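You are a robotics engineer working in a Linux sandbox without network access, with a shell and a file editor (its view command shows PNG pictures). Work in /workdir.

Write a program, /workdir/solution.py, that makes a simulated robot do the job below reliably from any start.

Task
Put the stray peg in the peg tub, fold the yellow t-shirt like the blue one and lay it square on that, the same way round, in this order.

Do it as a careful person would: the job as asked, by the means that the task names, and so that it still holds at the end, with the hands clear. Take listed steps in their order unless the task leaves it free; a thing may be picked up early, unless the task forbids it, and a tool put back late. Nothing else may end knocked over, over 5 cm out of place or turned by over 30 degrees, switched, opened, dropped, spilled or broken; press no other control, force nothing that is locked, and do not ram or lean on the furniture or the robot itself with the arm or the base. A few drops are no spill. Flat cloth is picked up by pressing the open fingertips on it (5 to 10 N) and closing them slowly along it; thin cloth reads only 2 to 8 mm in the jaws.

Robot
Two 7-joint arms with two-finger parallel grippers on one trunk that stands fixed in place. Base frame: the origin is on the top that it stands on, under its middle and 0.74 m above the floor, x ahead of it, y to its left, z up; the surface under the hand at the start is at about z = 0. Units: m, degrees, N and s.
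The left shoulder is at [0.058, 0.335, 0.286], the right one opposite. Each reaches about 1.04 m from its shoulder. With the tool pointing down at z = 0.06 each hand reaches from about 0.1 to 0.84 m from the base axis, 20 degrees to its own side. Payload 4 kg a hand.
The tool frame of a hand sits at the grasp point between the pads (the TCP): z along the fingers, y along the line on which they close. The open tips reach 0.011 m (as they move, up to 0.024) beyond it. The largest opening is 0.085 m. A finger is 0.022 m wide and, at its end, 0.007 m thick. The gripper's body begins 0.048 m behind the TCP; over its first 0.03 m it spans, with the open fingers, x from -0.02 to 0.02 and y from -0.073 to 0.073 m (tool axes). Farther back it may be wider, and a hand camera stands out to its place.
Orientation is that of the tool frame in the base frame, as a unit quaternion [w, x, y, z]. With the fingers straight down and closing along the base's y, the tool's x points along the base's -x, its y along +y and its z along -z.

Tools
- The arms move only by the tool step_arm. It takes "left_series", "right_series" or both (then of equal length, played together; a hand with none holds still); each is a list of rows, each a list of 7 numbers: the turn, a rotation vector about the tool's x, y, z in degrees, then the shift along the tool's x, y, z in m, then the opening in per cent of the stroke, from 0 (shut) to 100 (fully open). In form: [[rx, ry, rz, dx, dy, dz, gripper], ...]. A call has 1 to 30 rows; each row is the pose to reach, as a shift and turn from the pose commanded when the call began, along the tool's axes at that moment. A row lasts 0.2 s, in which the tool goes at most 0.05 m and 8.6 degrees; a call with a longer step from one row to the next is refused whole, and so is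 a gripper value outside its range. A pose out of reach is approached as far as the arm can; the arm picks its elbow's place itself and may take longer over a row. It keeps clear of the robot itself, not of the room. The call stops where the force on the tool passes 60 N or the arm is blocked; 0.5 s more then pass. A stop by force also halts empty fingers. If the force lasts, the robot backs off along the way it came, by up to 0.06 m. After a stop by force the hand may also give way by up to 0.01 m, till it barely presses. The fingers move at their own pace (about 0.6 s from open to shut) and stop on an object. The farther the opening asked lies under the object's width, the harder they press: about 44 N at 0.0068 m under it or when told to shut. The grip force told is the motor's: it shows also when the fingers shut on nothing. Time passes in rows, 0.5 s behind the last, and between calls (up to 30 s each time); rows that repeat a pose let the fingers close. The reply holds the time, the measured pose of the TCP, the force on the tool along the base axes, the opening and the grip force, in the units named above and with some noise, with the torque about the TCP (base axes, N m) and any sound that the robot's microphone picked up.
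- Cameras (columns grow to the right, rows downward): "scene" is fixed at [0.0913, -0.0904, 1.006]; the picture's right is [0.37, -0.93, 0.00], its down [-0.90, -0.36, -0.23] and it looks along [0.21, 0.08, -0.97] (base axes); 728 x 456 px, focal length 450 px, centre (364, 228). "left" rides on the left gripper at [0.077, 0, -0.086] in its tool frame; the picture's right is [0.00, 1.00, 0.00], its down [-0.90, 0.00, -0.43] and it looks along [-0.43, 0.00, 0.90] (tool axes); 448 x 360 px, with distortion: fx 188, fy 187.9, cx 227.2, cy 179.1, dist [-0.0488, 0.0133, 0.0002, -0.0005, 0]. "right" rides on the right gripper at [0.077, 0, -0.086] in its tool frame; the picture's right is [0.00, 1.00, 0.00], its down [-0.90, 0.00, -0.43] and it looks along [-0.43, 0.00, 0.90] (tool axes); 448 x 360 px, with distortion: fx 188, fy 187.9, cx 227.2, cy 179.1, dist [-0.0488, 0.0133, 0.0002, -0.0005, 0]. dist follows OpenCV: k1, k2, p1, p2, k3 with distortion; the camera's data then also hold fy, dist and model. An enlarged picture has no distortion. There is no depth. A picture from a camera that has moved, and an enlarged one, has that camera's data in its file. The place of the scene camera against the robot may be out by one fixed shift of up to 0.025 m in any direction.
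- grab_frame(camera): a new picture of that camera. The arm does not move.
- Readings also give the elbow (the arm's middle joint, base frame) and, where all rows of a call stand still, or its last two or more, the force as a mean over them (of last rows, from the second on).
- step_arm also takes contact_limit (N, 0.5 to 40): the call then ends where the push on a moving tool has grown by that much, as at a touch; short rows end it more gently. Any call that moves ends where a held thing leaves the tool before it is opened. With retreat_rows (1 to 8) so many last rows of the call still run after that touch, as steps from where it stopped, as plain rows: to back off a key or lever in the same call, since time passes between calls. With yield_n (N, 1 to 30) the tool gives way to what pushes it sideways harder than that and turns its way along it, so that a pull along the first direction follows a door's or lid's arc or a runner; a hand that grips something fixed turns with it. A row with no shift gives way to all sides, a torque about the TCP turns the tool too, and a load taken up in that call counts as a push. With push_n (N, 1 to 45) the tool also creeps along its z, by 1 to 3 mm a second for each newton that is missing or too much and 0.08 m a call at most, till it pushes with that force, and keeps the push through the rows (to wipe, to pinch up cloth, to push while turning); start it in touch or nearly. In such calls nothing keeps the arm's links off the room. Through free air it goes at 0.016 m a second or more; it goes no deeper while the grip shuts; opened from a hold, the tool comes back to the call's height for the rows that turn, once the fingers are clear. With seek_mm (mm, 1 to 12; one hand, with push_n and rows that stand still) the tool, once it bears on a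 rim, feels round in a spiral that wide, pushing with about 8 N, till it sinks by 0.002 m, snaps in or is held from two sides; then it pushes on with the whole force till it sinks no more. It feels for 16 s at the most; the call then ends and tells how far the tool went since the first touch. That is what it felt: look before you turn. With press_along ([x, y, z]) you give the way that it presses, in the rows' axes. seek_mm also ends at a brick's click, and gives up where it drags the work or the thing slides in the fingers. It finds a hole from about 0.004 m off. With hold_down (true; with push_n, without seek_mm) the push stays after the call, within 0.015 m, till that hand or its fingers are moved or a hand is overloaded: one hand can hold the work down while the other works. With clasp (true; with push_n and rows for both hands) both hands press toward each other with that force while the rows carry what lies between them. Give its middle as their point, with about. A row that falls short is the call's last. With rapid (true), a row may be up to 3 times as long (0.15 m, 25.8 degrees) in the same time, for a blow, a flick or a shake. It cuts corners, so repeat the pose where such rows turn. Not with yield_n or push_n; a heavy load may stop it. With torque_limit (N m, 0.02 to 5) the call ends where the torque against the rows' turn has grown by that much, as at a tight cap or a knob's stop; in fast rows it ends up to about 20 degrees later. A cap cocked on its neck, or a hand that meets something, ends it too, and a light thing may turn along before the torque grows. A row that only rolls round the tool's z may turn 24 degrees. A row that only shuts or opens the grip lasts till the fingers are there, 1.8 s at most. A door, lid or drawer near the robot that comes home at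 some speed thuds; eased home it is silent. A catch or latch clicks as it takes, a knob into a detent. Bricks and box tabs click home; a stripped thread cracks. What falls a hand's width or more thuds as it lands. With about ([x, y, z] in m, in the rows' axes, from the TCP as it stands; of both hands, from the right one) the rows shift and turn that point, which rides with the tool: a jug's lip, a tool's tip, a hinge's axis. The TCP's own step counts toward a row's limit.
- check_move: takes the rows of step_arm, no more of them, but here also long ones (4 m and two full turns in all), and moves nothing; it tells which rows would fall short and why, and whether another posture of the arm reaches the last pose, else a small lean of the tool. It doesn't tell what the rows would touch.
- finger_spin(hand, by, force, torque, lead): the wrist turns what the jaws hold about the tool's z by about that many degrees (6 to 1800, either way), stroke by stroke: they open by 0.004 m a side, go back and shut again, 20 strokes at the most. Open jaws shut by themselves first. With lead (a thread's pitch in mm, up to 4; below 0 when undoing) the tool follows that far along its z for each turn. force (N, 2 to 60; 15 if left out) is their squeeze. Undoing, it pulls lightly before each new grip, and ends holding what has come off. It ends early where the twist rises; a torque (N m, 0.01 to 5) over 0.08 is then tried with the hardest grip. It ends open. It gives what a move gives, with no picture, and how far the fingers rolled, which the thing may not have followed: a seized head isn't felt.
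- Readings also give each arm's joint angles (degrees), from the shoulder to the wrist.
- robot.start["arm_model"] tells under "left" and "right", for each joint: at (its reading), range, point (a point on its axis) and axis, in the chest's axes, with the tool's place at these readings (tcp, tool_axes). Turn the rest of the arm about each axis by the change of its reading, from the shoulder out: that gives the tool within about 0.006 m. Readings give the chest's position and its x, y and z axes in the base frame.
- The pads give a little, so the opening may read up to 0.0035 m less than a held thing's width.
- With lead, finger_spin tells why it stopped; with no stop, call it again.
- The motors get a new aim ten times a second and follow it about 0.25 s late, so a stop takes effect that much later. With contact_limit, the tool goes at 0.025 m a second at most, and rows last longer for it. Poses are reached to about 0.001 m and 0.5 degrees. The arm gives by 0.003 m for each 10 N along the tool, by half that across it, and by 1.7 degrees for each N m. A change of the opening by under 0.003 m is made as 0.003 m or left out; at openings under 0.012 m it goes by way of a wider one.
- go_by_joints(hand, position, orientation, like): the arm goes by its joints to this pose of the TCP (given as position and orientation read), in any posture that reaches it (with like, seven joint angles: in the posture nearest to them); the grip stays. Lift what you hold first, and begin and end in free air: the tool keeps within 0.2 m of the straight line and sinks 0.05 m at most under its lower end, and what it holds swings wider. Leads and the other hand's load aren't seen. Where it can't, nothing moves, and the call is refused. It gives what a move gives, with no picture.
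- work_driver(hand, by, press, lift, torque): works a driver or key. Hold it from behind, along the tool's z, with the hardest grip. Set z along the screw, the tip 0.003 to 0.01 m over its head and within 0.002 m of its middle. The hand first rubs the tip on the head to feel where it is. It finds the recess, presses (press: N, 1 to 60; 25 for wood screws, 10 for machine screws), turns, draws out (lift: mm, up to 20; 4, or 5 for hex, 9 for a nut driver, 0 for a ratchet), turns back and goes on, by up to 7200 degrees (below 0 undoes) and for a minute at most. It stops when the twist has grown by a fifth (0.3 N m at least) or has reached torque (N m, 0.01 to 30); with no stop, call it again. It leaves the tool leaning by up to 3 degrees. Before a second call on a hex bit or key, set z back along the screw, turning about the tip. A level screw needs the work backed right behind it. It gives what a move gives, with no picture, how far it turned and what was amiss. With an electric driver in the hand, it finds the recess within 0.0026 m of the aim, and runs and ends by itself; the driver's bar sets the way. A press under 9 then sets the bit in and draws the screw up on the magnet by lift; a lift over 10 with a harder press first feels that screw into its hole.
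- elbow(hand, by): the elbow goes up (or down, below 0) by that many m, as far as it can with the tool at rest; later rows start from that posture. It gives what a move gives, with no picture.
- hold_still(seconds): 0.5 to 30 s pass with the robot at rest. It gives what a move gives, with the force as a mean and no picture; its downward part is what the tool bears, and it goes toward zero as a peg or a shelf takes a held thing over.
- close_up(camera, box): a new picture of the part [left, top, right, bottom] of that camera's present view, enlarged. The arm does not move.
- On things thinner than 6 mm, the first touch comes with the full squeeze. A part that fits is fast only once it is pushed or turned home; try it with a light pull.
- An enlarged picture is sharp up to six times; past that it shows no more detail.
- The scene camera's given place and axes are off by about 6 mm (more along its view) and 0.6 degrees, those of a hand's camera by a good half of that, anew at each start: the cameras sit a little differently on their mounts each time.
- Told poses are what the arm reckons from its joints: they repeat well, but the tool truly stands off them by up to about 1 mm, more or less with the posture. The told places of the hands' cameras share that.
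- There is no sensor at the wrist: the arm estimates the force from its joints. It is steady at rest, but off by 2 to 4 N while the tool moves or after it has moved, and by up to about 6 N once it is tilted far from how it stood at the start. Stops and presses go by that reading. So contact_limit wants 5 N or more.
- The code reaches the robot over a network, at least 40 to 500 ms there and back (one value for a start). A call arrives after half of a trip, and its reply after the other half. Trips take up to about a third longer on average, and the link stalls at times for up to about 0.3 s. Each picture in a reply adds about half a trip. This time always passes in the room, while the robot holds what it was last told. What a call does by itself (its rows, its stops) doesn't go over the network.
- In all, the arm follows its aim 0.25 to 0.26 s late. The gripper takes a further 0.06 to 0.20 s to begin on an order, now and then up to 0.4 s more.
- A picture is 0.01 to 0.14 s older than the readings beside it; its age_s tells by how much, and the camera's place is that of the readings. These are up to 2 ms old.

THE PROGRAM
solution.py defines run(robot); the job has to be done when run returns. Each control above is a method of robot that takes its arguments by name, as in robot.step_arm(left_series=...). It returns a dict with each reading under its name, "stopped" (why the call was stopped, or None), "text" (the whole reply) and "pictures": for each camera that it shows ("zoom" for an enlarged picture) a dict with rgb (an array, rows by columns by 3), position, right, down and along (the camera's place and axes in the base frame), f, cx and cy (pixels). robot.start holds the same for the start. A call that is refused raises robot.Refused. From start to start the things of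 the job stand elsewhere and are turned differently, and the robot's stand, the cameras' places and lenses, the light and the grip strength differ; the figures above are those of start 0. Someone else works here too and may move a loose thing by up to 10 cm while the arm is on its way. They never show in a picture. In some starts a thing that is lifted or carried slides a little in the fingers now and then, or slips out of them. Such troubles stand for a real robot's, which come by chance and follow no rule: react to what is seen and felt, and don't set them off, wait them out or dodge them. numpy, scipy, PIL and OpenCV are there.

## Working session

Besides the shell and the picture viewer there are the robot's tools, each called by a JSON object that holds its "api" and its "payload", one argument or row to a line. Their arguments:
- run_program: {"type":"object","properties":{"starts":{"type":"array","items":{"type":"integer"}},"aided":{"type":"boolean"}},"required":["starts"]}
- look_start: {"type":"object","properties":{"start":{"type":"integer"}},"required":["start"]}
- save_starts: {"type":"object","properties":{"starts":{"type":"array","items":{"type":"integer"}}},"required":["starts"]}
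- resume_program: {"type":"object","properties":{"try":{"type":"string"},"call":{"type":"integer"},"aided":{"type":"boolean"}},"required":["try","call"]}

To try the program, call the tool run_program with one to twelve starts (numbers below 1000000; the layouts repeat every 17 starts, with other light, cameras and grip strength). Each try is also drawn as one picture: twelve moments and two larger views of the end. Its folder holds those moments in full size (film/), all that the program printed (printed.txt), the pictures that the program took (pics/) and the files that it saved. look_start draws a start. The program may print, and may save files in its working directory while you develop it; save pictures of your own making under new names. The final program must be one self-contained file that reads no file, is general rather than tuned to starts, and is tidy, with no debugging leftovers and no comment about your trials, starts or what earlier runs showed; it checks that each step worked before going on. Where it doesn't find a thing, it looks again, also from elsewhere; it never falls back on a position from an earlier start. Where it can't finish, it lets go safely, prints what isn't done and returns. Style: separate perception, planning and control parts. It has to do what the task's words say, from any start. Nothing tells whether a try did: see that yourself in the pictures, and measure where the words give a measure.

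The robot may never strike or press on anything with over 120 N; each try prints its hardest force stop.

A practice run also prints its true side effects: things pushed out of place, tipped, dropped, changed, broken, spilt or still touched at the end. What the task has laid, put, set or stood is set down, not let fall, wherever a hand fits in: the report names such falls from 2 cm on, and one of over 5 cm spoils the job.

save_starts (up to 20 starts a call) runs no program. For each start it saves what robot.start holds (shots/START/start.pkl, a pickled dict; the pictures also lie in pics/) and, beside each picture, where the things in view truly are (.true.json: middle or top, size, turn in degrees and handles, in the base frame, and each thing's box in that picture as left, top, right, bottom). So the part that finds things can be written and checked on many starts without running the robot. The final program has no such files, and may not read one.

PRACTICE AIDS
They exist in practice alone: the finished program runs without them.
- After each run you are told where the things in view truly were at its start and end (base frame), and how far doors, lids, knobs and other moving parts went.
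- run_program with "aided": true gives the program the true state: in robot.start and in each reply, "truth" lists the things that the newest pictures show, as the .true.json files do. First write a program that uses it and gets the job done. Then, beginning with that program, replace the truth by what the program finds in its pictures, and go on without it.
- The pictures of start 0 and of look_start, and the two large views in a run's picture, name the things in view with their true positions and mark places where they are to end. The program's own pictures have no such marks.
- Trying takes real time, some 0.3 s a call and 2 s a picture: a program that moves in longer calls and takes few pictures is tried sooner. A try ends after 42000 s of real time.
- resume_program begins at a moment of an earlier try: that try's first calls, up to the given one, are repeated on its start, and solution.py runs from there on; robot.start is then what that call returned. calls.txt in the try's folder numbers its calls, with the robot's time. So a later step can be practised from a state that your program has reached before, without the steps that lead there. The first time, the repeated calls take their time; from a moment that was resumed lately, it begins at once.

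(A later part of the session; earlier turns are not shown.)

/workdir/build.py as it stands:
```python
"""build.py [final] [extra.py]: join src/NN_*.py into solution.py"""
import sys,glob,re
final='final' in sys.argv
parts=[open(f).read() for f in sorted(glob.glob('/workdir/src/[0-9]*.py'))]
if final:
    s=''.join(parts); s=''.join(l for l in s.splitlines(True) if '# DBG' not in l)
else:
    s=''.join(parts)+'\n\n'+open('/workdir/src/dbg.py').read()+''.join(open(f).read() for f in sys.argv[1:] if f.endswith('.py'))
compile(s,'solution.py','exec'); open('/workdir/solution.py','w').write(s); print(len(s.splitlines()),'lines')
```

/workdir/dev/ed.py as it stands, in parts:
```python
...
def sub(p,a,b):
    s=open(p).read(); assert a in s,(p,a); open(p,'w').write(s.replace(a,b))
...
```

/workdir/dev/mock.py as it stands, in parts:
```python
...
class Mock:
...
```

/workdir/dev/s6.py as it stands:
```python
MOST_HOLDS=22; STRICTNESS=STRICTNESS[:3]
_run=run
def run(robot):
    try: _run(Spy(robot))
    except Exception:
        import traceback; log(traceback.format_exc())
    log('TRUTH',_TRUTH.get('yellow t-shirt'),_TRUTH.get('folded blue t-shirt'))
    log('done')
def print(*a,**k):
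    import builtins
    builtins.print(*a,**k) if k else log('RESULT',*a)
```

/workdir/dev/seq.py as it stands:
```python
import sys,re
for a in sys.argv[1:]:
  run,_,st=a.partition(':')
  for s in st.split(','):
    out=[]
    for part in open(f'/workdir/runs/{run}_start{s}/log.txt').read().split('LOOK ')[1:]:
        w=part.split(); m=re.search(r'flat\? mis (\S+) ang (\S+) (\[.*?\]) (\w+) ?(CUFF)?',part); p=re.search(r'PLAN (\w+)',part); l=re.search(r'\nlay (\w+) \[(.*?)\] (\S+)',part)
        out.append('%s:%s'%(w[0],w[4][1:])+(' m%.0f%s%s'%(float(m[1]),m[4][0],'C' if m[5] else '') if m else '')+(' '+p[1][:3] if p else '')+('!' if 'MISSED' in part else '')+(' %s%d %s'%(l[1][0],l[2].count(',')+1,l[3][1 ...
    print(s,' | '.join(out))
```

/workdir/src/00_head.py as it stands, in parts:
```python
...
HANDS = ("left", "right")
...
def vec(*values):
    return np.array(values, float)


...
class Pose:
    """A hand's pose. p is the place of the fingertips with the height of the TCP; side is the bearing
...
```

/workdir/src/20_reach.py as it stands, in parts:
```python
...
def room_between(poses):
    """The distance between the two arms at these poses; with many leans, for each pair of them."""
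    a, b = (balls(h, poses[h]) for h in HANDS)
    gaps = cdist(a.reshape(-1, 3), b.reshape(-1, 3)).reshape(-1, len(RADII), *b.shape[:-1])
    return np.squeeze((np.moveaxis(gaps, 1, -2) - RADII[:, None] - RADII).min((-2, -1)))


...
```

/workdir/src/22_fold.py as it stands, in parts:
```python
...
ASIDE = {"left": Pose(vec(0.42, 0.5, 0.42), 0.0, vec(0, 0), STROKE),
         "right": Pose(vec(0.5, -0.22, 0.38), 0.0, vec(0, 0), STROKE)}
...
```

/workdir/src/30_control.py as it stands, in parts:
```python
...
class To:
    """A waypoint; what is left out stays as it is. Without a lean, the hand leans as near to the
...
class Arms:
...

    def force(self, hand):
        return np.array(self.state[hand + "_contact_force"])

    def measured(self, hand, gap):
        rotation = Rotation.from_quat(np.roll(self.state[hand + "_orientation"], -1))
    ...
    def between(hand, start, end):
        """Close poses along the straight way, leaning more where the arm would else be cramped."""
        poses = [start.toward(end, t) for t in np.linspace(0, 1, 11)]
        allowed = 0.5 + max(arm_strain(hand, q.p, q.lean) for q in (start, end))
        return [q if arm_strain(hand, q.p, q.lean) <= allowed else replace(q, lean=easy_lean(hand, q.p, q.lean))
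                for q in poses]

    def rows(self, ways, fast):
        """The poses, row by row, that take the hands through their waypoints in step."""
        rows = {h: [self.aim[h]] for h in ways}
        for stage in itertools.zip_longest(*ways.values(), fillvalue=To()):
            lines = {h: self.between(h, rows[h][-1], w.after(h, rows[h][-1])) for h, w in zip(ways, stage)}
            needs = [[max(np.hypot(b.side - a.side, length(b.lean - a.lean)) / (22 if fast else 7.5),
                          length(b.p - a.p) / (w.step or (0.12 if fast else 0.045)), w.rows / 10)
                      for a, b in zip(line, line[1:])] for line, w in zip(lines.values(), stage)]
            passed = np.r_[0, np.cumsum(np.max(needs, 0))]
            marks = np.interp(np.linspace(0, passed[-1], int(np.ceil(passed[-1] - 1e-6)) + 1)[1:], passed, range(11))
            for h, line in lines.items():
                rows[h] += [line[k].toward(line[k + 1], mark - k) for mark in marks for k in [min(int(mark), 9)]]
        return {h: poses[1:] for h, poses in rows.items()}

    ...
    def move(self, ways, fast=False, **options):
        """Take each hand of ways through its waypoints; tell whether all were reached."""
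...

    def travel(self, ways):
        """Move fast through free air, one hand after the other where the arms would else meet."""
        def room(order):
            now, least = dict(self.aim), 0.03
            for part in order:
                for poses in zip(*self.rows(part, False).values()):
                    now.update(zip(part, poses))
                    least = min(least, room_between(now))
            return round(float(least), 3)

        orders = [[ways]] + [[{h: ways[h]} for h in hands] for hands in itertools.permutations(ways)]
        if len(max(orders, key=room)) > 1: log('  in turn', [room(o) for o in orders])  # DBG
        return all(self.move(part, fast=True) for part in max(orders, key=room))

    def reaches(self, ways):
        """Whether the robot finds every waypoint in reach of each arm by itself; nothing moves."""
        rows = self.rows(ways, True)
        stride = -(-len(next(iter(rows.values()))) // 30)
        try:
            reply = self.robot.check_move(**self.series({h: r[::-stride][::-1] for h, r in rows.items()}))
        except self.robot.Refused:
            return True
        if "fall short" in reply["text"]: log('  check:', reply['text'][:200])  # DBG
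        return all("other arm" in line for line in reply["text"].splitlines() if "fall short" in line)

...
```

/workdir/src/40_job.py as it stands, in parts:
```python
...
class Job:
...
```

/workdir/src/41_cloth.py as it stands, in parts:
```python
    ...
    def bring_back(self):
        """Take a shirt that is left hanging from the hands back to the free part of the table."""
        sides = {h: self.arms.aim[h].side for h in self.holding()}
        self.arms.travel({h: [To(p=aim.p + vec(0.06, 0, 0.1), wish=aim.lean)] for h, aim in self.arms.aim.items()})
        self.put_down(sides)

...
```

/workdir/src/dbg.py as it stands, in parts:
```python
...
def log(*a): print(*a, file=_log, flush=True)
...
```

```bash
cd /workdir; cat src/21_spread.py; cat dev/ed.py dev/t15.py dev/t43.py
```

```text
# ======================================================================================
# Planning: spreading the shirt
# ======================================================================================

TIP_ON_TABLE = 0.0235
HANG_HEIGHT = 0.46
HEM_TAUT = 0.332  # between the hands; a hem that is stretched farther slips out of them
BITE = 0.019  # of cloth in a pinch that is to stand upright in the jaws and leave no cuff
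EMPTY = 0.001  # the most that shut jaws read with nothing in them
THIN_FOLD, THICK_FOLD = 0.0013, 0.0018  # the least that the jaws read on a good pinch at an edge, and elsewhere
BY_HEM = ("hem", "turn")  # the kinds of hold that are made at the hem's corners
PINCH_VARIANTS = ([(0, deeper) for deeper in (0, 0.006, 0.015, 0.025)]  # by what angle turned, and how much farther in
                  + [(sign * angle, -0.005 * (angle > 60)) for angle in (30, 55, 80) for sign in (1, -1)])
SLEEVE_ODDS, SHAPE_WEIGHTS, PLACE_WEIGHTS = -1.9, vec(3.4, -19, 6.5, 1.2, 2.2), vec(1.6, -4.1, 6.8, 2.1, 2)


def hanging_length(span):
    """About how far the shirt hangs down from hands that hold it stretched this far apart."""
    return float(np.clip(0.57 - 0.53 * span, 0.3, 0.5))


def footprint(span, kind):
    """Points that cover the shirt once it is laid from a kind of hold, from the hands on."""
    ahead = np.linspace(0, 1, 9)[:, None]
    widths = (span / 2, max(0.15, 0.4 * span), 0.23 if kind == "hem" else 0.16, 0.13)
    across = np.interp(ahead, (0, 0.5, 0.75, 1), widths) * np.linspace(-1, 1, 7)
    long = min(hanging_length(span), 0.27 if kind == "turn" else 0.4 if span > 0.27 else 0.33)
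    return np.stack(np.broadcast_arrays(ahead * long, across), -1).reshape(-1, 2)


@dataclass
class Place(Frame):
    """Where the hands end a lay, directed from them along the shirt, and how much nearer to each other
    they come on the way down."""
    slack: float = 0.0


def laying_place(layout, span, hands, kind, wish):
    """The place for a lay that is as near to the wished y and direction as there is room."""
    angles = np.radians((-90, 90) if kind == "turn" else np.arange(-35, 36, 5))
    x, y, angle = (g.ravel() for g in np.meshgrid(np.arange(0.11, 0.42, 0.01), np.arange(-0.2, 0.3, 0.01), angles))

    def placed(points):
        ahead, across = np.transpose(points)[..., None]
        return np.stack([x + ahead * np.cos(angle) - across * np.sin(angle),
                         y + ahead * np.sin(angle) + across * np.cos(angle)], -1)

    def for_hands(half):
        tips, arriving = (placed([(ahead, OUTWARD[h] * half) for h in hands]) for ahead in (0, 0.045))
        taut = placed([(0, across) for across in np.linspace(-half, half, 15)])
        from_shoulders = np.minimum(*(length(tips - SHOULDER[h][:2]) for h in HANDS))
        return (excess(0.03 - layout.from_things(taut)).max(0) * 500
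                + excess(0.1 - from_robot(taut)).max(0) * 80 * (kind == "hem")
                + excess(0.058 - layout.from_things(tips)).sum(0) * 150
                + excess(0.04 - layout.from_things(arriving)).sum(0) * 60
                + excess(0.085 - from_robot(tips)).sum(0) * 150
                + (excess(0.12 - tips[..., 0]) + excess(tips[..., 0] - layout.edge + 0.03)).sum(0) * 60
                + (excess(0.25 - from_shoulders) ** 2).sum(0) * (400 if 0 < half < 0.125 else 40))

    cloth = placed(footprint(span, kind))
    overhang = cloth[..., 0].max(0) - layout.edge
    cost = ((excess(0.05 - layout.from_things(cloth)) ** 2).sum(0) * 900
            + (excess(0.02 - from_robot(cloth)) ** 2).sum(0) * 2000
            + (excess(cloth[..., 0] - layout.edge + 0.03) ** 2).sum(0) * 50
            + (100 * excess(overhang + 0.01) if span > 0.4 else 40 * excess(overhang - 0.04))
            + 2.5 * (angle - np.radians(wish[1]) * (kind != "turn")) ** 2 + 2 * np.abs(y - wish[0])
            + 12 * excess(y - 0.16) - 2 * x)
    slacks = [slack for slack in (0.0, 0.03, 0.06) if slack == 0 or span - slack > 0.4]
    costs = np.array([cost + for_hands((span - slack) / 2) + 30 * slack for slack in slacks])
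    k, best = np.unravel_index(costs.argmin(), costs.shape)
    return Place(vec(x[best], y[best]), float(np.degrees(angle[best])), slacks[k])


def laying_path(layout, place, span, kind):
    """How far ahead of their end place, and how high, the hands go in a lay. What finds no room is
    let down in a heap: at the free end in a lay that turns the shirt, else at the held end."""
    long = hanging_length(span)
    top = min(HANG_HEIGHT + 0.02, long + 0.07)
    if kind == "turn":
        return [(0.2, top), (0.21, 0.36), (0.17, 0.19), (0.05, 0.06), (0.025, 0.046), (0, 0.031)]
    start = long + 0.055 if span > 0.27 else np.clip(layout.edge + 0.02 - place.origin[0], 0.38, long + 0.055)
    rest = max(0.0, long + 0.04 - start)
    return [(start, top), (start, long + 0.03), (0.55 * start, 0.6 * long + rest / 2),
            (0.05, 0.06 + rest), (0.025, 0.046 + rest / 2), (0, 0.031)]


def can_pinch(layout, spot):
    """Whether the open fingers fit there, clear of other things unless they are above them, and the
    inner one has the table under it."""
    fingers = spot.xy + np.outer((-1, 0, 1), spot.inward) * (PINCH_GAP / 2 + 0.018)
    clear = (spot.base > 0 or layout.from_things(fingers).min() > 0.014) and from_robot(fingers).min() > 0.014
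    return clear and spot.held[0] < layout.edge - 0.018


def turned(spot, angle, deeper=0.0):
    """The spot moved into the cloth, and with the outer finger swung round the inner one."""
    inward = heading(bearing(spot.inward) + angle)
    return replace(spot, xy=spot.held + deeper * spot.inward + inward * (abs(angle) / 12000 - PINCH_GAP / 2), inward=inward)


def pinchable(layout, seen, spots, reach=0.045):
    """For each spot, the nearest pinch on the outline for which there is room; None if one has none."""
    found = []
    for spot in spots:
        if layout.pile.distance(spot.xy) < 0.015 and seen.relief.grid.read(seen.relief.height, spot.xy[None]) > 0.02:
            found.append(replace(turned(spot, 0, 0.008), base=layout.pile.top + 0.005))
            continue
        options = [(length(s.xy - spot.xy) + abs(deeper) + abs(angle) / 4000, s, angle, deeper)
                   for s in [spot] + seen.spots[::2] if length(s.xy - spot.xy) < reach
                   for angle, deeper in PINCH_VARIANTS]
        options = (turned(*option[1:]) for option in sorted(options, key=lambda option: option[0]))
        found.append(next((s for s in options if can_pinch(layout, s)), None))
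    return found if all(found) else None


@dataclass
class Pinch(Pose):
    """The pose in which a pinch begins, and the direction from it into the cloth. The inner finger
    stays where it is set down, and the outer one comes to it."""
    inward: np.ndarray

    @property
    def end(self):
        return self.p + at(self.inward * self.gap / 2, 0.002)


def pinch_poses(layout, hand, spot):
    ways = grasp_poses(layout, hand, at(spot.xy, TIP_ON_TABLE + spot.base), bearing(spot.inward), PINCH_GAP)
    return [(cost, Pinch(q.p, q.side, q.lean, q.gap, spot.inward)) for cost, q in ways]


@dataclass
class Hold:
    """Poses in which both hands pinch, how far the line between them then has to turn, the hands' sides
    after that, each hand's chance to have a sleeve, and, if known, whether the shirt will be laid face up."""
    pinches: dict
    turn: float
    sides: dict
    cost: float
    sleeves: dict
    kind: str = "corners"
    face_up: bool = None


@dataclass
class Laid:
    """How the shirt was last laid down: where, from what kind of hold, how often so in a row, with the
    hands how far apart, and what was known of that hold."""
    place: Frame = None
    kind: str = None
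    times: int = 0
    span: float = 0.0
    sleeves: dict = None
    face_up: bool = None


def corner_places(seen, laid):
    """What the last lay tells about each corner. Of a shirt that hung from a sleeve and the hem, the
    other sleeve lies farthest, and toward the hand that had the hem."""
    if laid.place is None or laid.kind == "turn":
        return np.zeros((len(seen.corners), 5))
    places = laid.place.local([spot.xy for spot in seen.corners])
    far = laid.place.local(seen.farthest(heading(laid.place.angle)).xy)
    by_hand = {h: np.exp(-(length(places - (0, OUTWARD[h] * laid.span / 2)) / 0.07) ** 2) for h in laid.sleeves}
    held, wide = sum(by_hand.values()), laid.span > 0.4
    return np.c_[np.exp(-(length(places - far) / 0.07) ** 2) * (laid.span > 0.33), held,
                 sum(by_hand[h] * chance for h, chance in laid.sleeves.items()),
                 wide * held * np.sign(places[:, 1]) * np.clip(-far[1] / 0.08, -1, 1), wide * held * (far[0] - 0.25) * 10]


def rated_corners(seen, laid):
    """The corners, each with its chance to be a sleeve's end."""
    odds = SLEEVE_ODDS + corner_shapes(seen.relief, seen.corners) @ SHAPE_WEIGHTS + corner_places(seen, laid) @ PLACE_WEIGHTS
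    return [replace(spot, sleeve=chance) for spot, chance in zip(seen.corners, 1 / (1 + np.exp(-odds)))]


def plan_hold(layout, left, right):
    """How the hands pinch their spots so that they can then be lifted side by side."""
    turn = wrap(90 - bearing(left.xy - right.xy))
    span = length(left.xy - right.xy)
    holds = []
    for pair in itertools.product(pinch_poses(layout, "left", left), pinch_poses(layout, "right", right)):
        poses = {h: way[1] for h, way in zip(HANDS, pair)}
        sides = {h: q.side + turn for h, q in poses.items()}
        hung = {h: Pose(vec(0.4, 0.08 + OUTWARD[h] * span / 2, 0.2), sides[h], vec(0, 0), 0) for h in HANDS}
        cost = (sum(way[0] for way in pair) + 5 * (crowding(poses) + crowding(hung)) + (turn / 105) ** 4
                + sum(excess(abs(sides[h] + 45 * OUTWARD[h]) - 95) / 70 for h in HANDS))
        holds.append(Hold(poses, turn, sides, float(cost), {"left": left.sleeve, "right": right.sleeve}))
    return min(holds, key=lambda hold: hold.cost)


def easier_hold(layout, a, b):
    return min(plan_hold(layout, a, b), plan_hold(layout, b, a), key=lambda hold: hold.cost)


def edge_bite(strip, across, bite=BITE):
    """The spot at which a pinch takes so much of a strip's near end, closing along the strip."""
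    return Spot(strip.world((strip.ends(across)[0] + bite - PINCH_GAP / 2, across)), strip.axes[0])


def hem_spots(relief, corners):
    """Pinches at the hem's corners that close across it and take only its edge."""
    hem = Strip.of(relief, Frame(corners[0].xy, bearing(left_of(corners[1].xy - corners[0].xy))))
    spots = []
    for corner, sign in zip(corners, (1, -1)):
        across = hem.local(corner.xy)[1]
        edge = np.clip(hem.ends(across - 0.018 * sign)[0], -0.02, 0.005)
        spots.append(Spot(hem.world((edge + BITE - PINCH_GAP / 2, across)), hem.axes[0]))
    return spots


def hem_holds(layout, hem, face_up):
    """The hold at the hem after which the shirt lies face down; else one to turn it half way there."""
    same_way, overturned = plan_hold(layout, *hem), plan_hold(layout, *hem[::-1])
    if face_up is None:
        return [replace(min(same_way, overturned, key=lambda hold: hold.cost), kind="hem")]
    down, up = (overturned, same_way) if face_up else (same_way, overturned)
    return [replace(down, kind="hem"), replace(up, kind="turn")]


def sleeve_holds(layout, sleeves, face_up):
    """Holds at the sleeves; first the one after which the shirt lies ready for a hold at the hem."""
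    left, right = (replace(spot, sleeve=0.8) for spot in (sleeves[::-1] if face_up else sleeves))
    return [replace(plan_hold(layout, left, right), kind="sleeves", face_up=True),
            replace(plan_hold(layout, right, left), kind="sleeves", face_up=False)]


def corner_holds(layout, spots, laid):
    """Holds at pairs of corners, those most likely to be both sleeves first. The ends just let go of
    are not both taken again, and after every third hold in vain neither is."""
    def merit(a, b):
        again = sum(laid.place.local([a.xy, b.xy])[:, 0] < 0.06) if laid.place else 0
        return (np.log((a.sleeve + 0.003) * (b.sleeve + 0.003)) - 30 * excess(0.26 - length(a.xy - b.xy))
                - 4 * (again == 2) - 4 * again * (laid.kind == "corners" and laid.times % 4 == 0))

    pairs = sorted(itertools.combinations(spots, 2), key=lambda pair: -merit(*pair))[:8]
    holds = [(easier_hold(layout, *pair), merit(*pair)) for pair in pairs]
    return [hold for hold, _ in sorted(holds, key=lambda option: 0.15 * option[0].cost ** 2 - option[1])]


def single_holds(layout, spots):
    """Holds with one hand, for a shirt that lies where both have no room; the easiest first."""
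    ways = [(cost, hand, q) for spot in spots for hand in HANDS for cost, q in pinch_poses(layout, hand, spot)]
    return [Hold({hand: q}, 0.0, {hand: 0.0}, cost, {hand: 0.0}) for cost, hand, q in sorted(ways, key=lambda way: way[0])]


def hem_to_hold(seen, laid):
    """The hem's corners if they are known well enough, first the left one as seen from the hem toward
    the collar; and whether the shirt lies face up, if that is known."""
    misfit = seen.fit.misfit
    if laid.kind == "turn":
        ends = [spot_near(seen.spots, laid.place.world((0, OUTWARD[h] * HEM_WIDTH / 2)), 0.05) for h in HANDS]
        return ends if all(ends) else seen.likely_hem(), True
    if laid.span > 0.4 and seen.far_hem(laid.place):
        return seen.far_hem(laid.place), seen.face_up or laid.face_up
    tries = 2 if misfit < 0.0085 else 1
    if misfit > 0.0125 or seen.relief.area < 0.112 or seen.cuffed or (laid.kind == "hem" and laid.times >= tries):
        return None, None
    return seen.landmarks("hem", 0.045) if misfit < 0.011 else seen.likely_hem(), seen.face_up


def spreading_holds(layout, seen, laid):
    """The holds worth trying, best first. A hold at the hem leaves the shirt flat; one at the sleeves
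    squares its front with its back and bares the hem; any other opens it up."""
    hem, face_up = hem_to_hold(seen, laid)
    hem = hem and pinchable(layout, seen, hem_spots(seen.relief, hem))
    if hem:
        yield from (hold for hold in hem_holds(layout, hem, face_up) if hold.cost < 4)
    sleeves = seen.fit.misfit < 0.0125 and seen.relief.area > 0.112 and seen.landmarks("sleeve", 0.08)
    sleeves = sleeves and pinchable(layout, seen, sleeves)
    if sleeves:
        yield from (hold for hold in sleeve_holds(layout, sleeves, seen.face_up) if hold.cost < 4)
    corners = [replace(found[0], sleeve=spot.sleeve) for spot in rated_corners(seen, laid)
               for found in [pinchable(layout, seen, [spot], 0.025)] if found]
    yield from corner_holds(layout, corners, laid)
    yield from single_holds(layout, corners)
import os; os.chdir('/workdir/src')
def sub(p,a,b):
    s=open(p).read(); assert a in s,(p,a); open(p,'w').write(s.replace(a,b))
def between(p,a,b,new):
    s=open(p).read(); i=s.index(a); j=s.index(b,i+1) if b else len(s); open(p,'w').write(s[:i]+new+s[j:])
def add(p,t): open(p,'a').write(t)
from mock import *
import time
d=load('/workdir/runs/026_start29/look09.pkl'); S=Sighting(d['relief'],d['layout'].edge); R=Mock(); job=Job(R); job.layout=d['layout']
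def cut(f):
    m=S.relief.mask&f(*np.moveaxis(S.fit.local(S.relief.grid.cells),-1,0)); return Sighting(replace(S.relief,mask=m),S.edge)
pre=[Sighting(load('/workdir/runs/026_start29/look%02d.pkl'%k)['relief'],S.edge) for k in range(1,9)]
looks=iter(pre+[S,cut(lambda a,c:c<.092),cut(lambda a,c:abs(c)<.094),cut(lambda a,c:(abs(c)<.094)&(a>-.22)),S])
job.look_at_shirt=lambda *a:next(looks); job.look_at_pile=lambda:Box(vec(.442,.259),18.4,vec(.2264,.1867),.0436)
t=time.time(); S.lies_flat=lambda:True; job.spread_=job.spread; job.spread=lambda:(job.shake_out(job.go_to_first(spreading_holds(job.layout,pre[0],job.laid))),job.shake_out(job.go_to_first(spreading_holds(job.layout,S,Laid()))),[next(looks) for _ in range(9)])[-1][-1]
print(job.fold_and_stack(5),R.t,time.time()-t)
"""hem lay in all 17 layouts"""
from env import *
VERB[0]=False
LAYS={}
for D in sorted(glob.glob('/workdir/runs/0[234]*_start*')):
    fs=sorted(glob.glob(D+'/look01.pkl'))
    if fs and D[-11:-8] in('026','027','028','029','043'):
        try: LAYS[int(D.split('start')[1])%17]=load(fs[0])['layout']
        except Exception as e: pass
for L in LAYS.values():
    L.pile.size=vec(.229,.189)
half=np.array([(-.41,0),(-.41,.1525),(-.185,.156),(-.172,.19),(-.1,.228),(-.04,.135),(0,.052),(-.008,0)]); OUT=np.vstack([half,half[::-1]*(1,-1)])
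def synth(F,edge,clip=(1,-1)):
    g=Grid.over(F.world(OUT).min(0)-.03,F.world(OUT).max(0)+.03,.00125); m=np.zeros(g.shape,'u1')
    o=OUT.copy(); o[:,1]=np.clip(o[:,1],clip[1],clip[0])
    cv2.fillPoly(m,[np.round(g.index(F.world(o))[:,::-1]).astype('i4')],1); m=(m>0)&(g.cells[...,0]<edge+.012)
    return Sighting(Relief(g,m,np.full(g.shape,.005,'f4'),np.zeros(g.shape+(3,))+(200,150,20)),edge)
def costs(L,F):
    a=side_folds(L,synth(F,L.edge),F,1,.094); b=side_folds(L,synth(F,L.edge,(.096,-1)),F,-1,.094)
    c=cross_folds(L,Strip.of(synth(F,L.edge,(.096,-.096)).relief,F),.22)
    return [round(m[0].cost,1) if m else None for m in (a,b,c)]
def pic(L,Fs):
    im=np.full((300,420,3),40,'u1'); px=lambda P:np.round(np.c_[(.65-np.atleast_2d(P)[:,1])*400,(.7-np.atleast_2d(P)[:,0])*400]).astype('i4')
    cv2.line(im,tuple(px((L.edge,1))[0]),tuple(px((L.edge,-1))[0]),(200,200,200),1)
    for B,c in((L.tub,(0,0,255)),(L.pile,(255,100,0))): cv2.fillPoly(im,[px(B.world(np.array([(1,1),(1,-1),(-1,-1),(-1,1)])*B.size/2))],c)
    for s in STANDS: cv2.circle(im,tuple(px(s[:2])[0]),int(s[2]*400),(180,180,180),-1)
    for F,c in zip(Fs,[(0,255,255),(0,255,0),(255,0,255)]): cv2.polylines(im,[px(F.world(OUT))],True,c,1)
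    return im
if __name__=='__main__':
    ims=[];labs=[]
    for k in sorted(LAYS):
        L=LAYS[k]; Fs=[]
        for w in WISHES:
            P=laying_place(L,HEM_WIDTH,HANDS,'hem',w); Fs.append(Frame(P.world((.40,0)),P.angle))
            top=Fs[-1].world([(-.02,.095),(-.02,-.095)])[:,0].max()-L.edge
            print(k,'edge %.2f'%L.edge,P.origin.round(2),round(P.angle),'over %.0f'%(top*1000),costs(L,Fs[-1]) if 'c' in sys.argv and w==WISHES[0] else '',end=' | ')
        print(); ims.append(pic(L,Fs)); labs.append(str(k))
    sheet(ims+[ims[0]*0]*3,4,'/workdir/pics/a.png',labels=labs+['']*3)
```

```bash
cd /workdir; python3 build.py dev/s6.py; cd dev; time python3 t15.py 2>&1 | tail -5; cat env.py mock.py; cat ../src/dbg.py; grep -n "in turn" ../runs/051_start228/log.txt | head -8; grep -c "in turn" ../runs/051*/log.txt
```

```text
2308 lines
  in turn [0.005, 0.03, -0.071]
PACKET 0.3 hid -inf [-0.22   0.005] 94/-93 93/-93 94/-93 93/-94 93/-94 len=0.3 wid=0.4 sid=0.0 squ=0.0
PLAN move {'left': ([0.337, 0.039], 69, [-6.0, -18.0]), 'right': ([0.284, -0.103], 69, [0.0, -6.0])} [] 0 1.4
  in turn [-0.022, 0.016, -0.021]
True 75.70000000000002 30.070865631103516
import glob,sys,os,pickle,json
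sys.path.insert(0,'/workdir/dev')
from viz import sheet
exec(compile(''.join(open(_f).read() for _f in sorted(glob.glob('/workdir/src/[0-9]*.py'))),'/workdir/solution.py','exec'))
np.set_printoptions(precision=3,suppress=True,linewidth=200)
VERB=[True]
def log(*a):
    if VERB[0]: print(*a)
def dump(*a): pass
def bgr(i): return np.ascontiguousarray(i[:,:,::-1])
def draw(R,hm=0.05,size=None,scale=1.0,span=0.56):
    """colour and height side by side, centred, fixed span; returns images and a point mapper"""
    c=(R.points.min(0)+R.points.max(0))/2; g=Grid.over(c-span/2,c+span/2,span/(size or 374))
    idx=R.grid.index(g.cells)[...,::-1].astype('f4')
    m=cv2.remap(R.mask.astype('u1'),idx,None,cv2.INTER_NEAREST)>0
    a=cv2.remap(R.rgb.astype('f4'),idx,None,cv2.INTER_LINEAR); a=np.where(m[...,None],a,a*0.45)
    h=cv2.remap(R.height.astype('f4'),idx,None,cv2.INTER_LINEAR)
    b=cv2.applyColorMap(np.clip((h+0.003)/hm*255,0,255).astype('u1'),cv2.COLORMAP_TURBO)*m[...,None]
    px=lambda p:tuple(int(round(x)) for x in g.index(np.array(p)[:2])[::-1])
    return bgr(np.clip(a,0,255).astype('u1')),b.astype('u1'),px
def unplain(o):
    if isinstance(o,dict) and o.get('__c')=='Hold': o.setdefault('sleeves',{}); o.setdefault('sides',{})
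    if isinstance(o,dict) and '__c' in o: return globals()[o['__c']](**{k:unplain(v) for k,v in o.items() if k!='__c'})
    if isinstance(o,dict): return {k:unplain(v) for k,v in o.items()}
    if isinstance(o,list): return [unplain(v) for v in o]
    return o
def load(p): return unplain(pickle.load(open(p,'rb')))
def show(f): return ' '.join('%s=%.1f' % (k[:3], v) for k, v in f.items())
from env import *
def note(*a): pass
import builtins
G=sys.modules['env'].__dict__
G['note']=lambda *a:None; G['held_snapshot']=lambda *a:None; G['_N']=[0]; G['snapshot']=lambda *a:None
class Mock:
    class Refused(Exception): pass
    def __init__(s):
        s.p={'left':vec(.4,.25,.4),'right':vec(.4,-.1,.4)}; s.r={h:Pose(0,0,vec(0,0),0).rotation for h in HANDS}; s.g={h:.085 for h in HANDS}; s.t=0; s.trace=[]
        s.start={'pictures':{h:dict(rgb=np.zeros((4,4,3)),right=[1,0,0],down=[0,1,0],along=[0,0,1],position=[0,0,0],f=1,cx=1,cy=1) for h in HANDS}}
    def st(s):
        d={'stopped':None,'text':'','time':s.t}
        for h in HANDS: d.update({h+'_position':s.p[h],h+'_orientation':np.roll(s.r[h].as_quat(),1),h+'_finger_gap':max(s.g[h],.003),h+'_contact_force':[0,0,0],h+'_joint angles':[0]*7})
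        return d
    def hold_still(s,**k): return s.st()
    def check_move(s,**k): return s.st()
    def step_arm(s,rapid=False,contact_limit=None,**k):
        for h in HANDS:
            rows=k.get(h+'_series')
            if not rows: continue
            assert len(rows)<=30; p0,r0=s.p[h],s.r[h]
            for row in rows:
                r=r0*Rotation.from_rotvec(row[:3],degrees=True); p=p0+r0.apply(row[3:6]); f=3 if rapid else 1
                assert length(p-s.p[h])<=.05*f and np.degrees((s.r[h].inv()*r).magnitude())<=8.6*f and 0<=row[6]<=100,(h,length(p-s.p[h]),np.degrees((s.r[h].inv()*r).magnitude()))
                s.p[h],s.r[h],s.g[h]=p,r,row[6]*STROKE/100; s.trace.append((h,p,s.g[h]))
        s.t+=.2*len(rows or k['left_series'])+.5
        return s.st()
import time as _time, pickle as _pickle
_T0 = _time.time(); _log = open('log.txt', 'w')
def log(*a): print(*a, file=_log, flush=True)
def note(s, hs):
    st = s.state
    extra = [l for l in st['text'].split('\n') if 'as much as was asked' not in l and not l.startswith(('time', 'left_', 'right_', 'chest', 'left joints', 'right joints', 'stops so', 'hardest press'))]
    log(f"  [{st['time']:.1f} {_time.time()-_T0:.0f}s]", *[f"| {h[0]} {np.round(s.position(h),3)} s{s.aim[h].side:.0f} l{np.round(s.aim[h].lean)} d{np.round((s.position(h)-s.aim[h].p)*1000)} g{s.gap(h)*1000:.1f} F{st[h+'_contact_force']} e{st[h+'_elbow'][1]:.2f}" for h in hs], *(['\n    >>', extra, [st[h+'_joint angles'] for h in hs]] if extra else []))
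import dataclasses as _dc
def _plain(o):
    if _dc.is_dataclass(o): return {'__c': type(o).__name__, **{f.name: _plain(getattr(o, f.name)) for f in _dc.fields(o)}}
    if isinstance(o, dict): return {k: _plain(v) for k, v in o.items()}
    if isinstance(o, (list, tuple)): return [_plain(v) for v in o]
    if isinstance(o, np.ndarray) and o.ndim == 3 and o.shape[2] == 3 and o.size > 9000: return np.clip(o + .5, 0, 255).astype('u1')
    return o
def dump(name, obj): _pickle.dump(_plain(obj), open(name + '.pkl', 'wb'))
_N = [0]; _TRUTH = {}
class Spy:
    def __init__(s, r): s._r = r
    def __getattr__(s, k):
        f = getattr(s._r, k)
        if k not in ('grab_frame', 'close_up'): return f
        def g(**kw):
            r = f(**kw)
            for t in r.get('truth', []):
                if 'centre' in t: _TRUTH[t['name']] = t
            return r
        return g
def snapshot(job, plates, relief):
    _N[0] += 1; t = _TRUTH.get('yellow t-shirt', {})
    dump('look%02d' % _N[0], dict(plates=plates, relief=relief, layout=job.layout, truth=dict(_TRUTH), laid=job.laid, floor=job.floor, mounting=job.eyes.mounting, gains=job.eyes.gains, time=job.arms.state['time']))
    log('LOOK', _N[0], 'area %.3f' % relief.area, 'open', t.get('lies_open'), 'floor', job.floor.round(4))
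def held_snapshot(job):
    job.eyes.robot.grab_frame(camera='scene'); t = _TRUTH.get('yellow t-shirt')
    log('HELD span %.3f' % job.span(), [round(job.arms.gap(h) * 1000, 1) for h in HANDS], t and {h: np.round(length(np.array(t['own_corners'] + [t['neck']]) - job.arms.position(h)) * 100).astype(int).tolist() for h in HANDS})
def show(f): return ' '.join('%s=%.1f' % (k[:3], v) for k, v in f.items())
def _unplain(o):
    if isinstance(o, dict) and '__c' in o: return globals()[o['__c']](**{k: _unplain(v) for k, v in o.items() if k != '__c'})
    if isinstance(o, dict): return {k: _unplain(v) for k, v in o.items()}
    if isinstance(o, list): return [_unplain(v) for v in o]
    return o
def restore(robot):
    import glob
    f = min(glob.glob('/workdir/dev/states/*.pkl'), key=lambda f: abs(float(f.split('/')[-1][:-4]) - robot.start['time']))
    s = _unplain(_pickle.load(open(f, 'rb'))); log('RESUME', s['name'], robot.start['time'])
    robot.start['pictures'] = {h: dict(rgb=np.zeros((4, 4, 3)), right=[1, 0, 0], down=[0, 1, 0], along=[0, 0, 1], position=[0, 0, 0], f=1, cx=1, cy=1) for h in HANDS}
    job = Job(Spy(robot)); job.layout, job.floor, job.laid, job.shirt_zone = s['layout'], s['floor'], s['laid'], s['zone']
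    job.eyes.mounting, job.eyes.gains = s['mounting'], s['gains']
    return job, s
_P = [0]
def shots(job, name, cams=HANDS):
    for c in cams:
        _P[0] += 1; cv2.imwrite('shot%02d_%s_%s.png' % (_P[0], name, c), np.asarray(job.eyes.robot.grab_frame(camera=c)['pictures'][c]['rgb'])[..., ::-1])
34:  in turn [0.005, 0.007, 0.011]
98:  in turn [0.029, 0.03, 0.03]
114:  in turn [-0.024, -0.051, -0.002]
126:  in turn [0.02, 0.025, -0.044]
226:  in turn [-0.013, 0.03, -0.053]
237:  in turn [-0.007, -0.045, 0.03]
333:  in turn [-0.031, -0.056, -0.014]
340:  in turn [-0.005, -0.012, 0.008]
../runs/051_start121/log.txt:0
../runs/051_start131/log.txt:1
../runs/051_start147/log.txt:1
../runs/051_start164/log.txt:0
../runs/051_start220/log.txt:2
../runs/051_start227/log.txt:3
../runs/051_start228/log.txt:24
../runs/051_start234/log.txt:0
../runs/051_start236/log.txt:0
../runs/051_start259/log.txt:2
../runs/051_start269/log.txt:16
../runs/051_start277/log.txt:2
real	0m30.738s
user	0m27.752s
sys	0m2.878s
```

```bash
cd /workdir; sed -n '110,116p;328,345p' runs/051_start228/log.txt | cut -c1-330; grep -h "in turn" runs/051*/log.txt | awk '{print $3,$4,$5}' | tr '\n' ' '
```

```text
  [250.7 1741s] | l [ 0.163 -0.064  0.027] s21 l[0. 0.] d[ 1. -0.  1.] g2.4 F[1.1, -0.9, 3.6] e0.10 | r [ 0.453 -0.011  0.027] s21 l[0. 0.] d[0. 0. 1.] g2.7 F[0.1, -0.9, 2.8] e-0.17
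  [253.7 1776s] | l [0.126 0.03  0.039] s21 l[0. 6.] d[1. 0. 1.] g2.4 F[1.0, -0.2, -0.2] e0.12 | r [0.379 0.177 0.043] s21 l[0. 0.] d[0. 1. 0.] g2.7 F[-0.7, -0.1, 0.5] e-0.06
  [256.1 1800s] | l [0.119 0.048 0.101] s21 l[0. 6.] d[1. 1. 0.] g21.3 F[0.5, -1.0, -1.1] e0.19 | r [0.372 0.193 0.105] s21 l[0. 0.] d[-1.  0. -1.] g20.7 F[-0.9, 0.2, 0.1] e-0.07
  [258.2 1804s] | l [0.2   0.047 0.17 ] s21 l[0. 6.] d[ 0.  1. -0.] g21.3 F[0.5, -1.2, -1.6] e0.25 | r [0.371 0.194 0.17 ] s21 l[0. 0.] d[-1.  0. -0.] g20.7 F[0.3, -0.5, -0.6] e-0.08
  in turn [-0.024, -0.051, -0.002]
  [261.0 1806s] | r [ 0.3   -0.052  0.5  ] s0 l[0. 6.] d[0. 0. 0.] g85.2 F[-0.3, 0.4, -1.6] e-0.31
  [264.6 1808s] | l [0.3   0.249 0.48 ] s0 l[0. 0.] d[ 0.  1. -0.] g85.2 F[-0.4, -0.1, 0.4] e0.34
  [763.2 4435s] | l [ 0.176 -0.067  0.083] s24 l[1. 0.] d[-1.  0. -0.] g45.3 F[0.0, -0.6, -1.1] e0.13 | r [ 0.463 -0.011  0.083] s24 l[0. 0.] d[-0. -0. -0.] g45.3 F[0.6, 0.1, -0.1] e-0.20
  [766.3 4463s] | l [ 0.168 -0.047  0.026] s24 l[1. 0.] d[ 0. -0.  1.] g2.7 F[0.6, -1.2, 1.6] e0.10 | r [0.455 0.01  0.026] s24 l[0. 0.] d[1. 0. 1.] g2.4 F[0.7, -1.1, 1.9] e-0.17
  [769.2 4505s] | l [0.131 0.036 0.037] s24 l[0. 6.] d[ 0. -0. -0.] g2.7 F[0.2, -0.6, -1.9] e0.12 | r [0.372 0.197 0.044] s24 l[0. 0.] d[0. 0. 0.] g2.4 F[0.3, 0.2, 0.3] e-0.05
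  [772.4 4522s] | l [0.124 0.053 0.1  ] s24 l[0. 6.] d[-0.  1. -0.] g20.7 F[0.7, -1.6, -1.0] e0.19 | r [0.364 0.213 0.105] s24 l[0. 0.] d[-0.  0. -1.] g21.3 F[0.0, -0.8, -0.1] e-0.06
  [775.6 4524s] | l [0.2   0.053 0.17 ] s24 l[0. 6.] d[-0.  0. -0.] g20.7 F[0.5, 0.0, -1.1] e0.20 | r [0.364 0.214 0.17 ] s24 l[0. 0.] d[-0.  0.  0.] g21.3 F[0.2, -0.7, -0.4] e-0.07
  in turn [-0.031, -0.056, -0.014]
  [777.9 4526s] | r [0.309 0.053 0.371] s8 l[ 1. -0.] d[0. 0. 0.] g21.3 F[0.0, -1.1, -0.2] e-0.23 
    >> ['right hand out of reach, approached as far as the arm can: row 3 (row 3: the arm would meet the other arm; short by 0.041 m and 2.0 degrees)'] [[48.5, 20.0, -14.1, 70.8, 6.0, 89.0, -53.5]]
  straighten left [99.9, 18.2, 43.5, 118.5, -11.4, 53.9, -74.0] [65.3, 15.6, -0.3, 117.1, 3.2, 53.1, -91.5]
  [780.9 4527s] | l [0.201 0.052 0.17 ] s24 l[0. 6.] d[ 1. -0. -0.] g20.7 F[1.7, -0.4, -2.3] e0.23
  straighten right [48.4, 20.0, -14.1, 70.9, 6.0, 89.0, -53.5] [57.7, 19.4, 0.1, 71.1, 1.1, 88.8, -49.3]
  [782.7 4528s] | r [0.31  0.054 0.371] s8 l[ 1. -0.] d[ 1.  1. -0.] g21.3 F[0.3, -1.1, -1.0] e-0.21
  in turn [-0.005, -0.012, 0.008]
  [784.3 4529s] | r [0.31  0.054 0.371] s8 l[ 1. -0.] d[0. 0. 0.] g85.2 F[0.2, -1.2, -1.2] e-0.21 
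    >> ['right hand out of reach, approached as far as the arm can: row 1 (row 1: the arm would meet the other arm; short by 0.071 m and 4.0 degrees)'] [[57.6, 19.4, 0.1, 71.1, 1.1, 88.8, -49.3]]
  straighten right [57.6, 19.4, 0.1, 71.1, 1.1, 88.8, -49.3] [57.6, 19.4, 0.1, 71.1, 1.1, 88.8, -49.3]
  [786.1 4530s] | r [0.31  0.054 0.371] s8 l[ 1. -0.] d[ 0.  0. -0.] g85.2 F[-0.2, -0.7, -1.2] e-0.21
  in turn [-0.005, -0.011, 0.008]
[0.012, 0.03, -0.035] [0.023, 0.023, 0.03] [0.021, 0.03, 0.023] [0.026, 0.027, 0.013] [0.005, -0.031, 0.025] [0.025, 0.027, 0.03] [0.027, 0.03, 0.03] [0.005, 0.007, 0.011] [0.029, 0.03, 0.03] [-0.024, -0.051, -0.002] [0.02, 0.025, -0.044] [-0.013, 0.03, -0.053] [-0.007, -0.045, 0.03] [-0.031, -0.056, -0.014] [-0.005, -0.012, 0.008] [-0.005, -0.011, 0.008] [-0.013, -0.023, 0.018] [-0.013, -0.023, 0.018] [-0.013, -0.023, 0.018] [-0.013, -0.023, 0.018] [-0.013, -0.023, 0.018] [-0.013, -0.023, 0.018] [-0.013, -0.023, 0.018] [-0.013, -0.023, 0.018] [-0.013, -0.023, 0.018] [-0.013, -0.023, 0.018] [-0.013, -0.023, 0.018] [-0.013, -0.023, 0.018] [-0.013, -0.023, 0.018] [-0.013, -0.023, 0.018] [-0.013, -0.023, 0.018] [-0.004, -0.023, 0.03] [0.026, 0.03, 0.03] [0.011, -0.024, 0.03] [-0.035, -0.049, 0.03] [0.018, 0.03, 0.03] [0.026, 0.027, 0.013] [0.023, -0.023, 0.03] [0.022, -0.025, 0.03] [0.022, -0.021, 0.03] [0.022, -0.025, 0.03] [0.023, -0.022, 0.03] [0.026, -0.017, 0.03] [0.02, -0.025, 0.03] [0.024, -0.014, 0.03] [0.02, -0.019, 0.03] [0.028, -0.068, 0.03] [0.005, 0.009, 0.001] [0.018, 0.019, 0.015] [0.025, -0.063, 0.03] [0.02, -0.016, 0.03] 
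```

```bash
cd /workdir/dev; cat > /tmp/p.py <<'EOF'
from ed import *
between('30_control.py','    def travel(self, ways):','    def reaches(self, ways):','''    def room_along(self, moves):
        """The least room between the arms while they make these moves, one after the other."""
        now, least = dict(self.aim), np.inf
        for ways in moves:
            for poses in zip(*self.rows(ways, False, now).values()):
                now.update(zip(ways, poses))
                least = min(least, room_between(now))
        return round(float(least), 3)

    def travel(self, ways):
        """Move fast through free air. Where the arms would else meet, they go one after the other,
        or one of them first gives way."""
        plans = [(0.03, [ways])]  # each with the room that is enough to prefer it to those that follow
        for first, second in itertools.permutations(ways, 2):
            plans.insert(1, (0.03, [{first: ways[first]}, {second: ways[second]}]))
            plans.append((0.015, [{first: [To(p=ASIDE[first].p)]}, {second: ways[second]}, {first: ways[first]}]))
        while plans:
            rooms = [min(enough, self.room_along(moves)) for enough, moves in plans]
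            if np.argmax(rooms): log('  in turn', rooms)  # DBG
            if all(self.move(part, fast=True) for part in plans.pop(np.argmax(rooms))[1]):
                return True
            if "other arm" not in self.state["text"]:
                break
        return False

''')
sub('30_control.py','''    def rows(self, ways, fast):
        """The poses, row by row, that take the hands through their waypoints in step."""
        rows = {h: [self.aim[h]] for h in ways}''','''    def rows(self, ways, fast, start=None):
        """The poses, row by row, that take the hands through their waypoints in step."""
        rows = {h: [(start or self.aim)[h]] for h in ways}''')
sub('30_control.py','''    def force(self, hand):
        return np.array(self.state[hand + "_contact_force"])

''','')
sub('41_cloth.py','self.arms.travel({h: [To(p=aim.p + vec(0.06, 0, 0.1), wish=aim.lean)] for h, aim in self.arms.aim.items()})','self.arms.move({h: [To(p=aim.p + vec(0.06, 0, 0.1), wish=aim.lean)] for h, aim in self.arms.aim.items()})')
EOF
PYTHONPATH=.:$PYTHONPATH python3 /tmp/p.py; grep -n "\.force(" ../src/*.py
cat > t70.py <<'EOF'
from mock import *
import time
R=Mock(); job=Job(R)
A=job.arms
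for l,r in [((0.2,0.053,0.17),(0.364,0.214,0.17)),((0.2,0.053,0.17),(0.31,0.054,0.371))]:
    A.aim={'left':Pose(vec(*l),24,vec(0,6),.02),'right':Pose(vec(*r),24,vec(0,0),.02)}
    for h in HANDS: R.p[h]=A.aim[h].tcp; R.r[h]=A.aim[h].rotation
    t=time.time()
    print(A.travel({'left':[To(p=vec(.3,.249,.48),side=0),To(gap=.085,rows=2)],'right':[To(p=vec(.3,-.052,.5),side=0,wish=(0,6)),To(gap=.085,rows=2)]}),time.time()-t)
EOF
python3 t70.py; python3 seq.py 051:228; grep -E "HALF|STRIP|PACKET|FINAL|RESULT|^lay hem" ../runs/051_start228/log.txt | cut -c1-200
```

```text
  in turn [-0.028, -0.01, -0.05, -0.047, -0.001]
True 0.059157609939575195
  in turn [0.001, 0.022, -0.008, -0.011, 0.015]
True 0.0542750358581543
228 1:.23 m22dC cor! c2 .34 | 2:.7 m14u cor c2 .48 | 3:.57 m18d cor c2 .46 | 4:.66 m12d hem h2 .30 | 5:.96 m4d mov | 6:.69 mov | 7:.49 mov! | 8:.48 mov! | 9:.25 m18dC cor c2 .40 | 10:.68 m13d cor c2 .50 | 11:.63 m20d cor c2 .48 | 12:.7 m11dC hem h2 .30 | 13:.93 m3u sle s2 .5 | 14:.69 m11d tur t2 .30 | 15:.62 m14uC tur c1 .0 | 16:.34 m20d cor c2 .37 | 17:.48 m20dC cor c2 .50 | 18:.68 m14d cor c2 .50 | 19:.7 m11d hem h2 .30 | 20:.96 m3d mov | 21:.64 mov >> | 22:.47 >> | 23:.47 m20dC cor c2 .30 | 24:.59 m18dC cor c2 .36 | 25:.79 m12dC cor c1 .0 | 26:.39 m21d cor c2 .48 | 27:.62 m16d cor c2 .30 | 28:.4 m17dC cor c2 .42 | 29:.39 m20dC cor c1 .0
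lay hem ['left', 'right'] 0.305 [0.11 0.05] 25 0.0
HALF wider -14 shift -1.0 -0.8 [ 0.072 -0.153]
STRIP [-0.437  0.003] 77/-83 79/-82 81/-79 81/-80 81/-81 81/-83 83/-83 83/-81 wid=0.2 sid=0.3 hem=-0.0
STRIP [-0.443 -0.006] 77/-84 78/-84 81/-81 83/-80 83/-81 84/-85 84/-84 82/-85 wid=0.1 sid=0.3 hem=-0.0
lay hem ['left', 'right'] 0.305 [0.11 0.06] 25 0.0
lay hem ['left', 'right'] 0.305 [0.11 0.06] 25 0.0
HALF wider -28 shift 5.0 -1.9 [ 0.061 -0.152]
STRIP [-0.417 -0.15 ] 0/0 0/0 0/0 69/-89 73/-87 83/-82 95/-78 97/-116 wid=5.5 sid=7.8 hem=-1.4
RESULT Not done: fold the yellow t-shirt and lay it on the blue one (the yellow shirt could not be spread flat).
```

```bash
cd /workdir/dev; cat see.py | head -40; python3 see.py 051:228 5 7 420; cp ../pics/a.png ../pics/b.png; python3 see.py 051:228 20 22 420; awk '/^LOOK 5 /,/^LOOK 6 /' ../runs/051_start228/log.txt | cut -c1-260
```

```text
"""see.py RUN[:start,..] [first last] [size] [h]: looks of runs, one row per start"""
from env import *
def panel(f,size,hm=0.05,span=0.56):
    d=load(f); R=d['relief']; a,b,px=draw(R,size=size,hm=hm,span=span)
    t=d['truth'].get('yellow t-shirt')
    for im in (a,b):
        if t:
            for p,c in zip(t['own_corners']+[t['neck']],[(255,0,0),(255,255,0),(0,0,255),(255,0,255),(255,255,255)]): cv2.circle(im,px(p),3,c,-1)
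        hf=f.replace('look','hold')
        if os.path.exists(hf):
            H=load(hf)
            for h,q in (H.pinches if hasattr(H,'pinches') else H).items():
                n=heading(q.side+90)*q.gap/2; cv2.line(im,px(q.p[:2]-n),px(q.p[:2]+n),(0,255,0) if h=='left' else (255,255,255),2)
    return a,b,d
if __name__=='__main__':
    run,_,st=sys.argv[1].partition(':'); A=sys.argv[2:]
    lo,hi=(int(A[0]),int(A[1])) if len(A)>1 else (1,99); size=int(A[2]) if len(A)>2 else 300; H='h' in A
    ds=[f'/workdir/runs/{run}_start{s}' for s in st.split(',')] if st else sorted(glob.glob(f'/workdir/runs/{run}_*'),key=lambda d:int(d.split('start')[1]))
    rows=[];labs=[]
    for d in ds:
        fs=sorted(glob.glob(d+'/look*.pkl')); fs=fs[lo:] if lo<0 else [f for f in fs if lo<=int(f[-6:-4])<=hi]
        ps=[panel(f,size,span=0.3 if 'z' in A else 0.56) for f in fs]
        rows.append([p[0] for p in ps]); labs.append([f"{d.split('start')[1]}.{int(f[-6:-4])}" for f in fs])
        if H: rows.append([p[1] for p in ps]); labs.append(['']*len(ps))
    n=max(map(len,rows)); blank=np.zeros_like(rows[0][0])
    per=max(1,1650//(n*size))
    if H and per>1:
        rows=[r+[blank]*(n-len(r)) for r in rows]; labs=[l+['']*(n-len(l)) for l in labs]
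    sheet([x for r in rows for x in r+[blank]*(n-len(r))],n*per,'/workdir/pics/a.png',labels=[x for l in labs for x in l+['']*(n-len(l))])
LOOK 5 area 0.138 open 0.96 floor [ 0.0014 -0.0014 -0.0037]
  flat? mis 3.6 ang 22 [1.  1.  0.9 1. ] down  [0.0045 0.0086 0.0119]
  [199.2 1565s] | l [0.38  0.451 0.48 ] s0 l[0. 0.] d[-0.  1.  0.] g84.9 F[-0.8, 0.3, -0.4] e0.35 | r [0.28 0.15 0.42] s0 l[2. 0.] d[-0.  0. -0.] g85.2 F[-0.2, -0.2, -0.1] e-0.14
PILE Box(origin=array([0.31521548, 0.51141177]), angle=np.float64(-1.5074310302734375), size=array([0.22786639, 0.18819142]), top=np.float64(0.03856181910944464))
PLAN move {'left': ([0.285, 0.365], -103, [-6.0, -24.0]), 'right': ([0.049, 0.203], 22, [6.0, 0.0])} [] 0 0.79
  in turn [0.029, 0.03, 0.03]
  [213.3 1583s] | l [0.291 0.391 0.078] s-103 l[ -6. -24.] d[0. 2. 0.] g44.7 F[0.1, 0.6, 0.3] e0.60
  [215.2 1584s] | r [0.043 0.203 0.083] s22 l[6. 0.] d[ 0. -0.  0.] g45.3 F[-0.7, -2.5, -0.2] e-0.03
  [217.9 1602s] | l [0.306 0.362 0.028] s-103 l[ -6. -24.] d[-1.  1.  3.] g3.3 F[-3.0, 2.1, 10.2] e0.61 | r [0.058 0.182 0.027] s22 l[6. 0.] d[-0.  0.  1.] g2.7 F[-1.1, 0.2, 3.0] e-0.02
  [222.0 1653s] | l [0.4   0.136 0.045] s-103 l[0. 0.] d[ 0.  1. -0.] g3.3 F[-0.4, 0.3, -0.5] e0.29 | r [0.097 0.087 0.038] s22 l[0. 0.] d[ 0. -0. -0.] g2.7 F[0.2, -1.3, 0.2] e-0.08
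  [224.8 1680s] | l [0.407 0.119 0.109] s-103 l[0. 0.] d[0. 2. 0.] g21.3 F[0.6, 0.6, -0.3] e0.31 | r [0.103 0.071 0.101] s22 l[0. 0.] d[-0.  0.  0.] g20.7 F[-1.6, 0.0, -0.5] e-0.13
  [226.1 1685s] | l [0.406 0.12  0.17 ] s-103 l[0. 0.] d[-0.  2. -0.] g21.3 F[-0.7, 0.0, -0.4] e0.32 | r [0.2   0.071 0.17 ] s22 l[0. 0.] d[-0.  0.  0.] g20.7 F[0.0, -0.3, -1.3] e-0.18
  [229.1 1687s] | l [0.32  0.309 0.46 ] s0 l[-4.  0.] d[-0.  2.  0.] g84.9 F[0.7, -0.3, 0.2] e0.33 | r [0.28  0.008 0.5  ] s0 l[0. 6.] d[-0.  0.  0.] g84.9 F[-0.6, -1.1, -0.8] e-0.28
LOOK 6 area 0.098 open 0.69 floor [ 0.0012  0.008  -0.0036]
```

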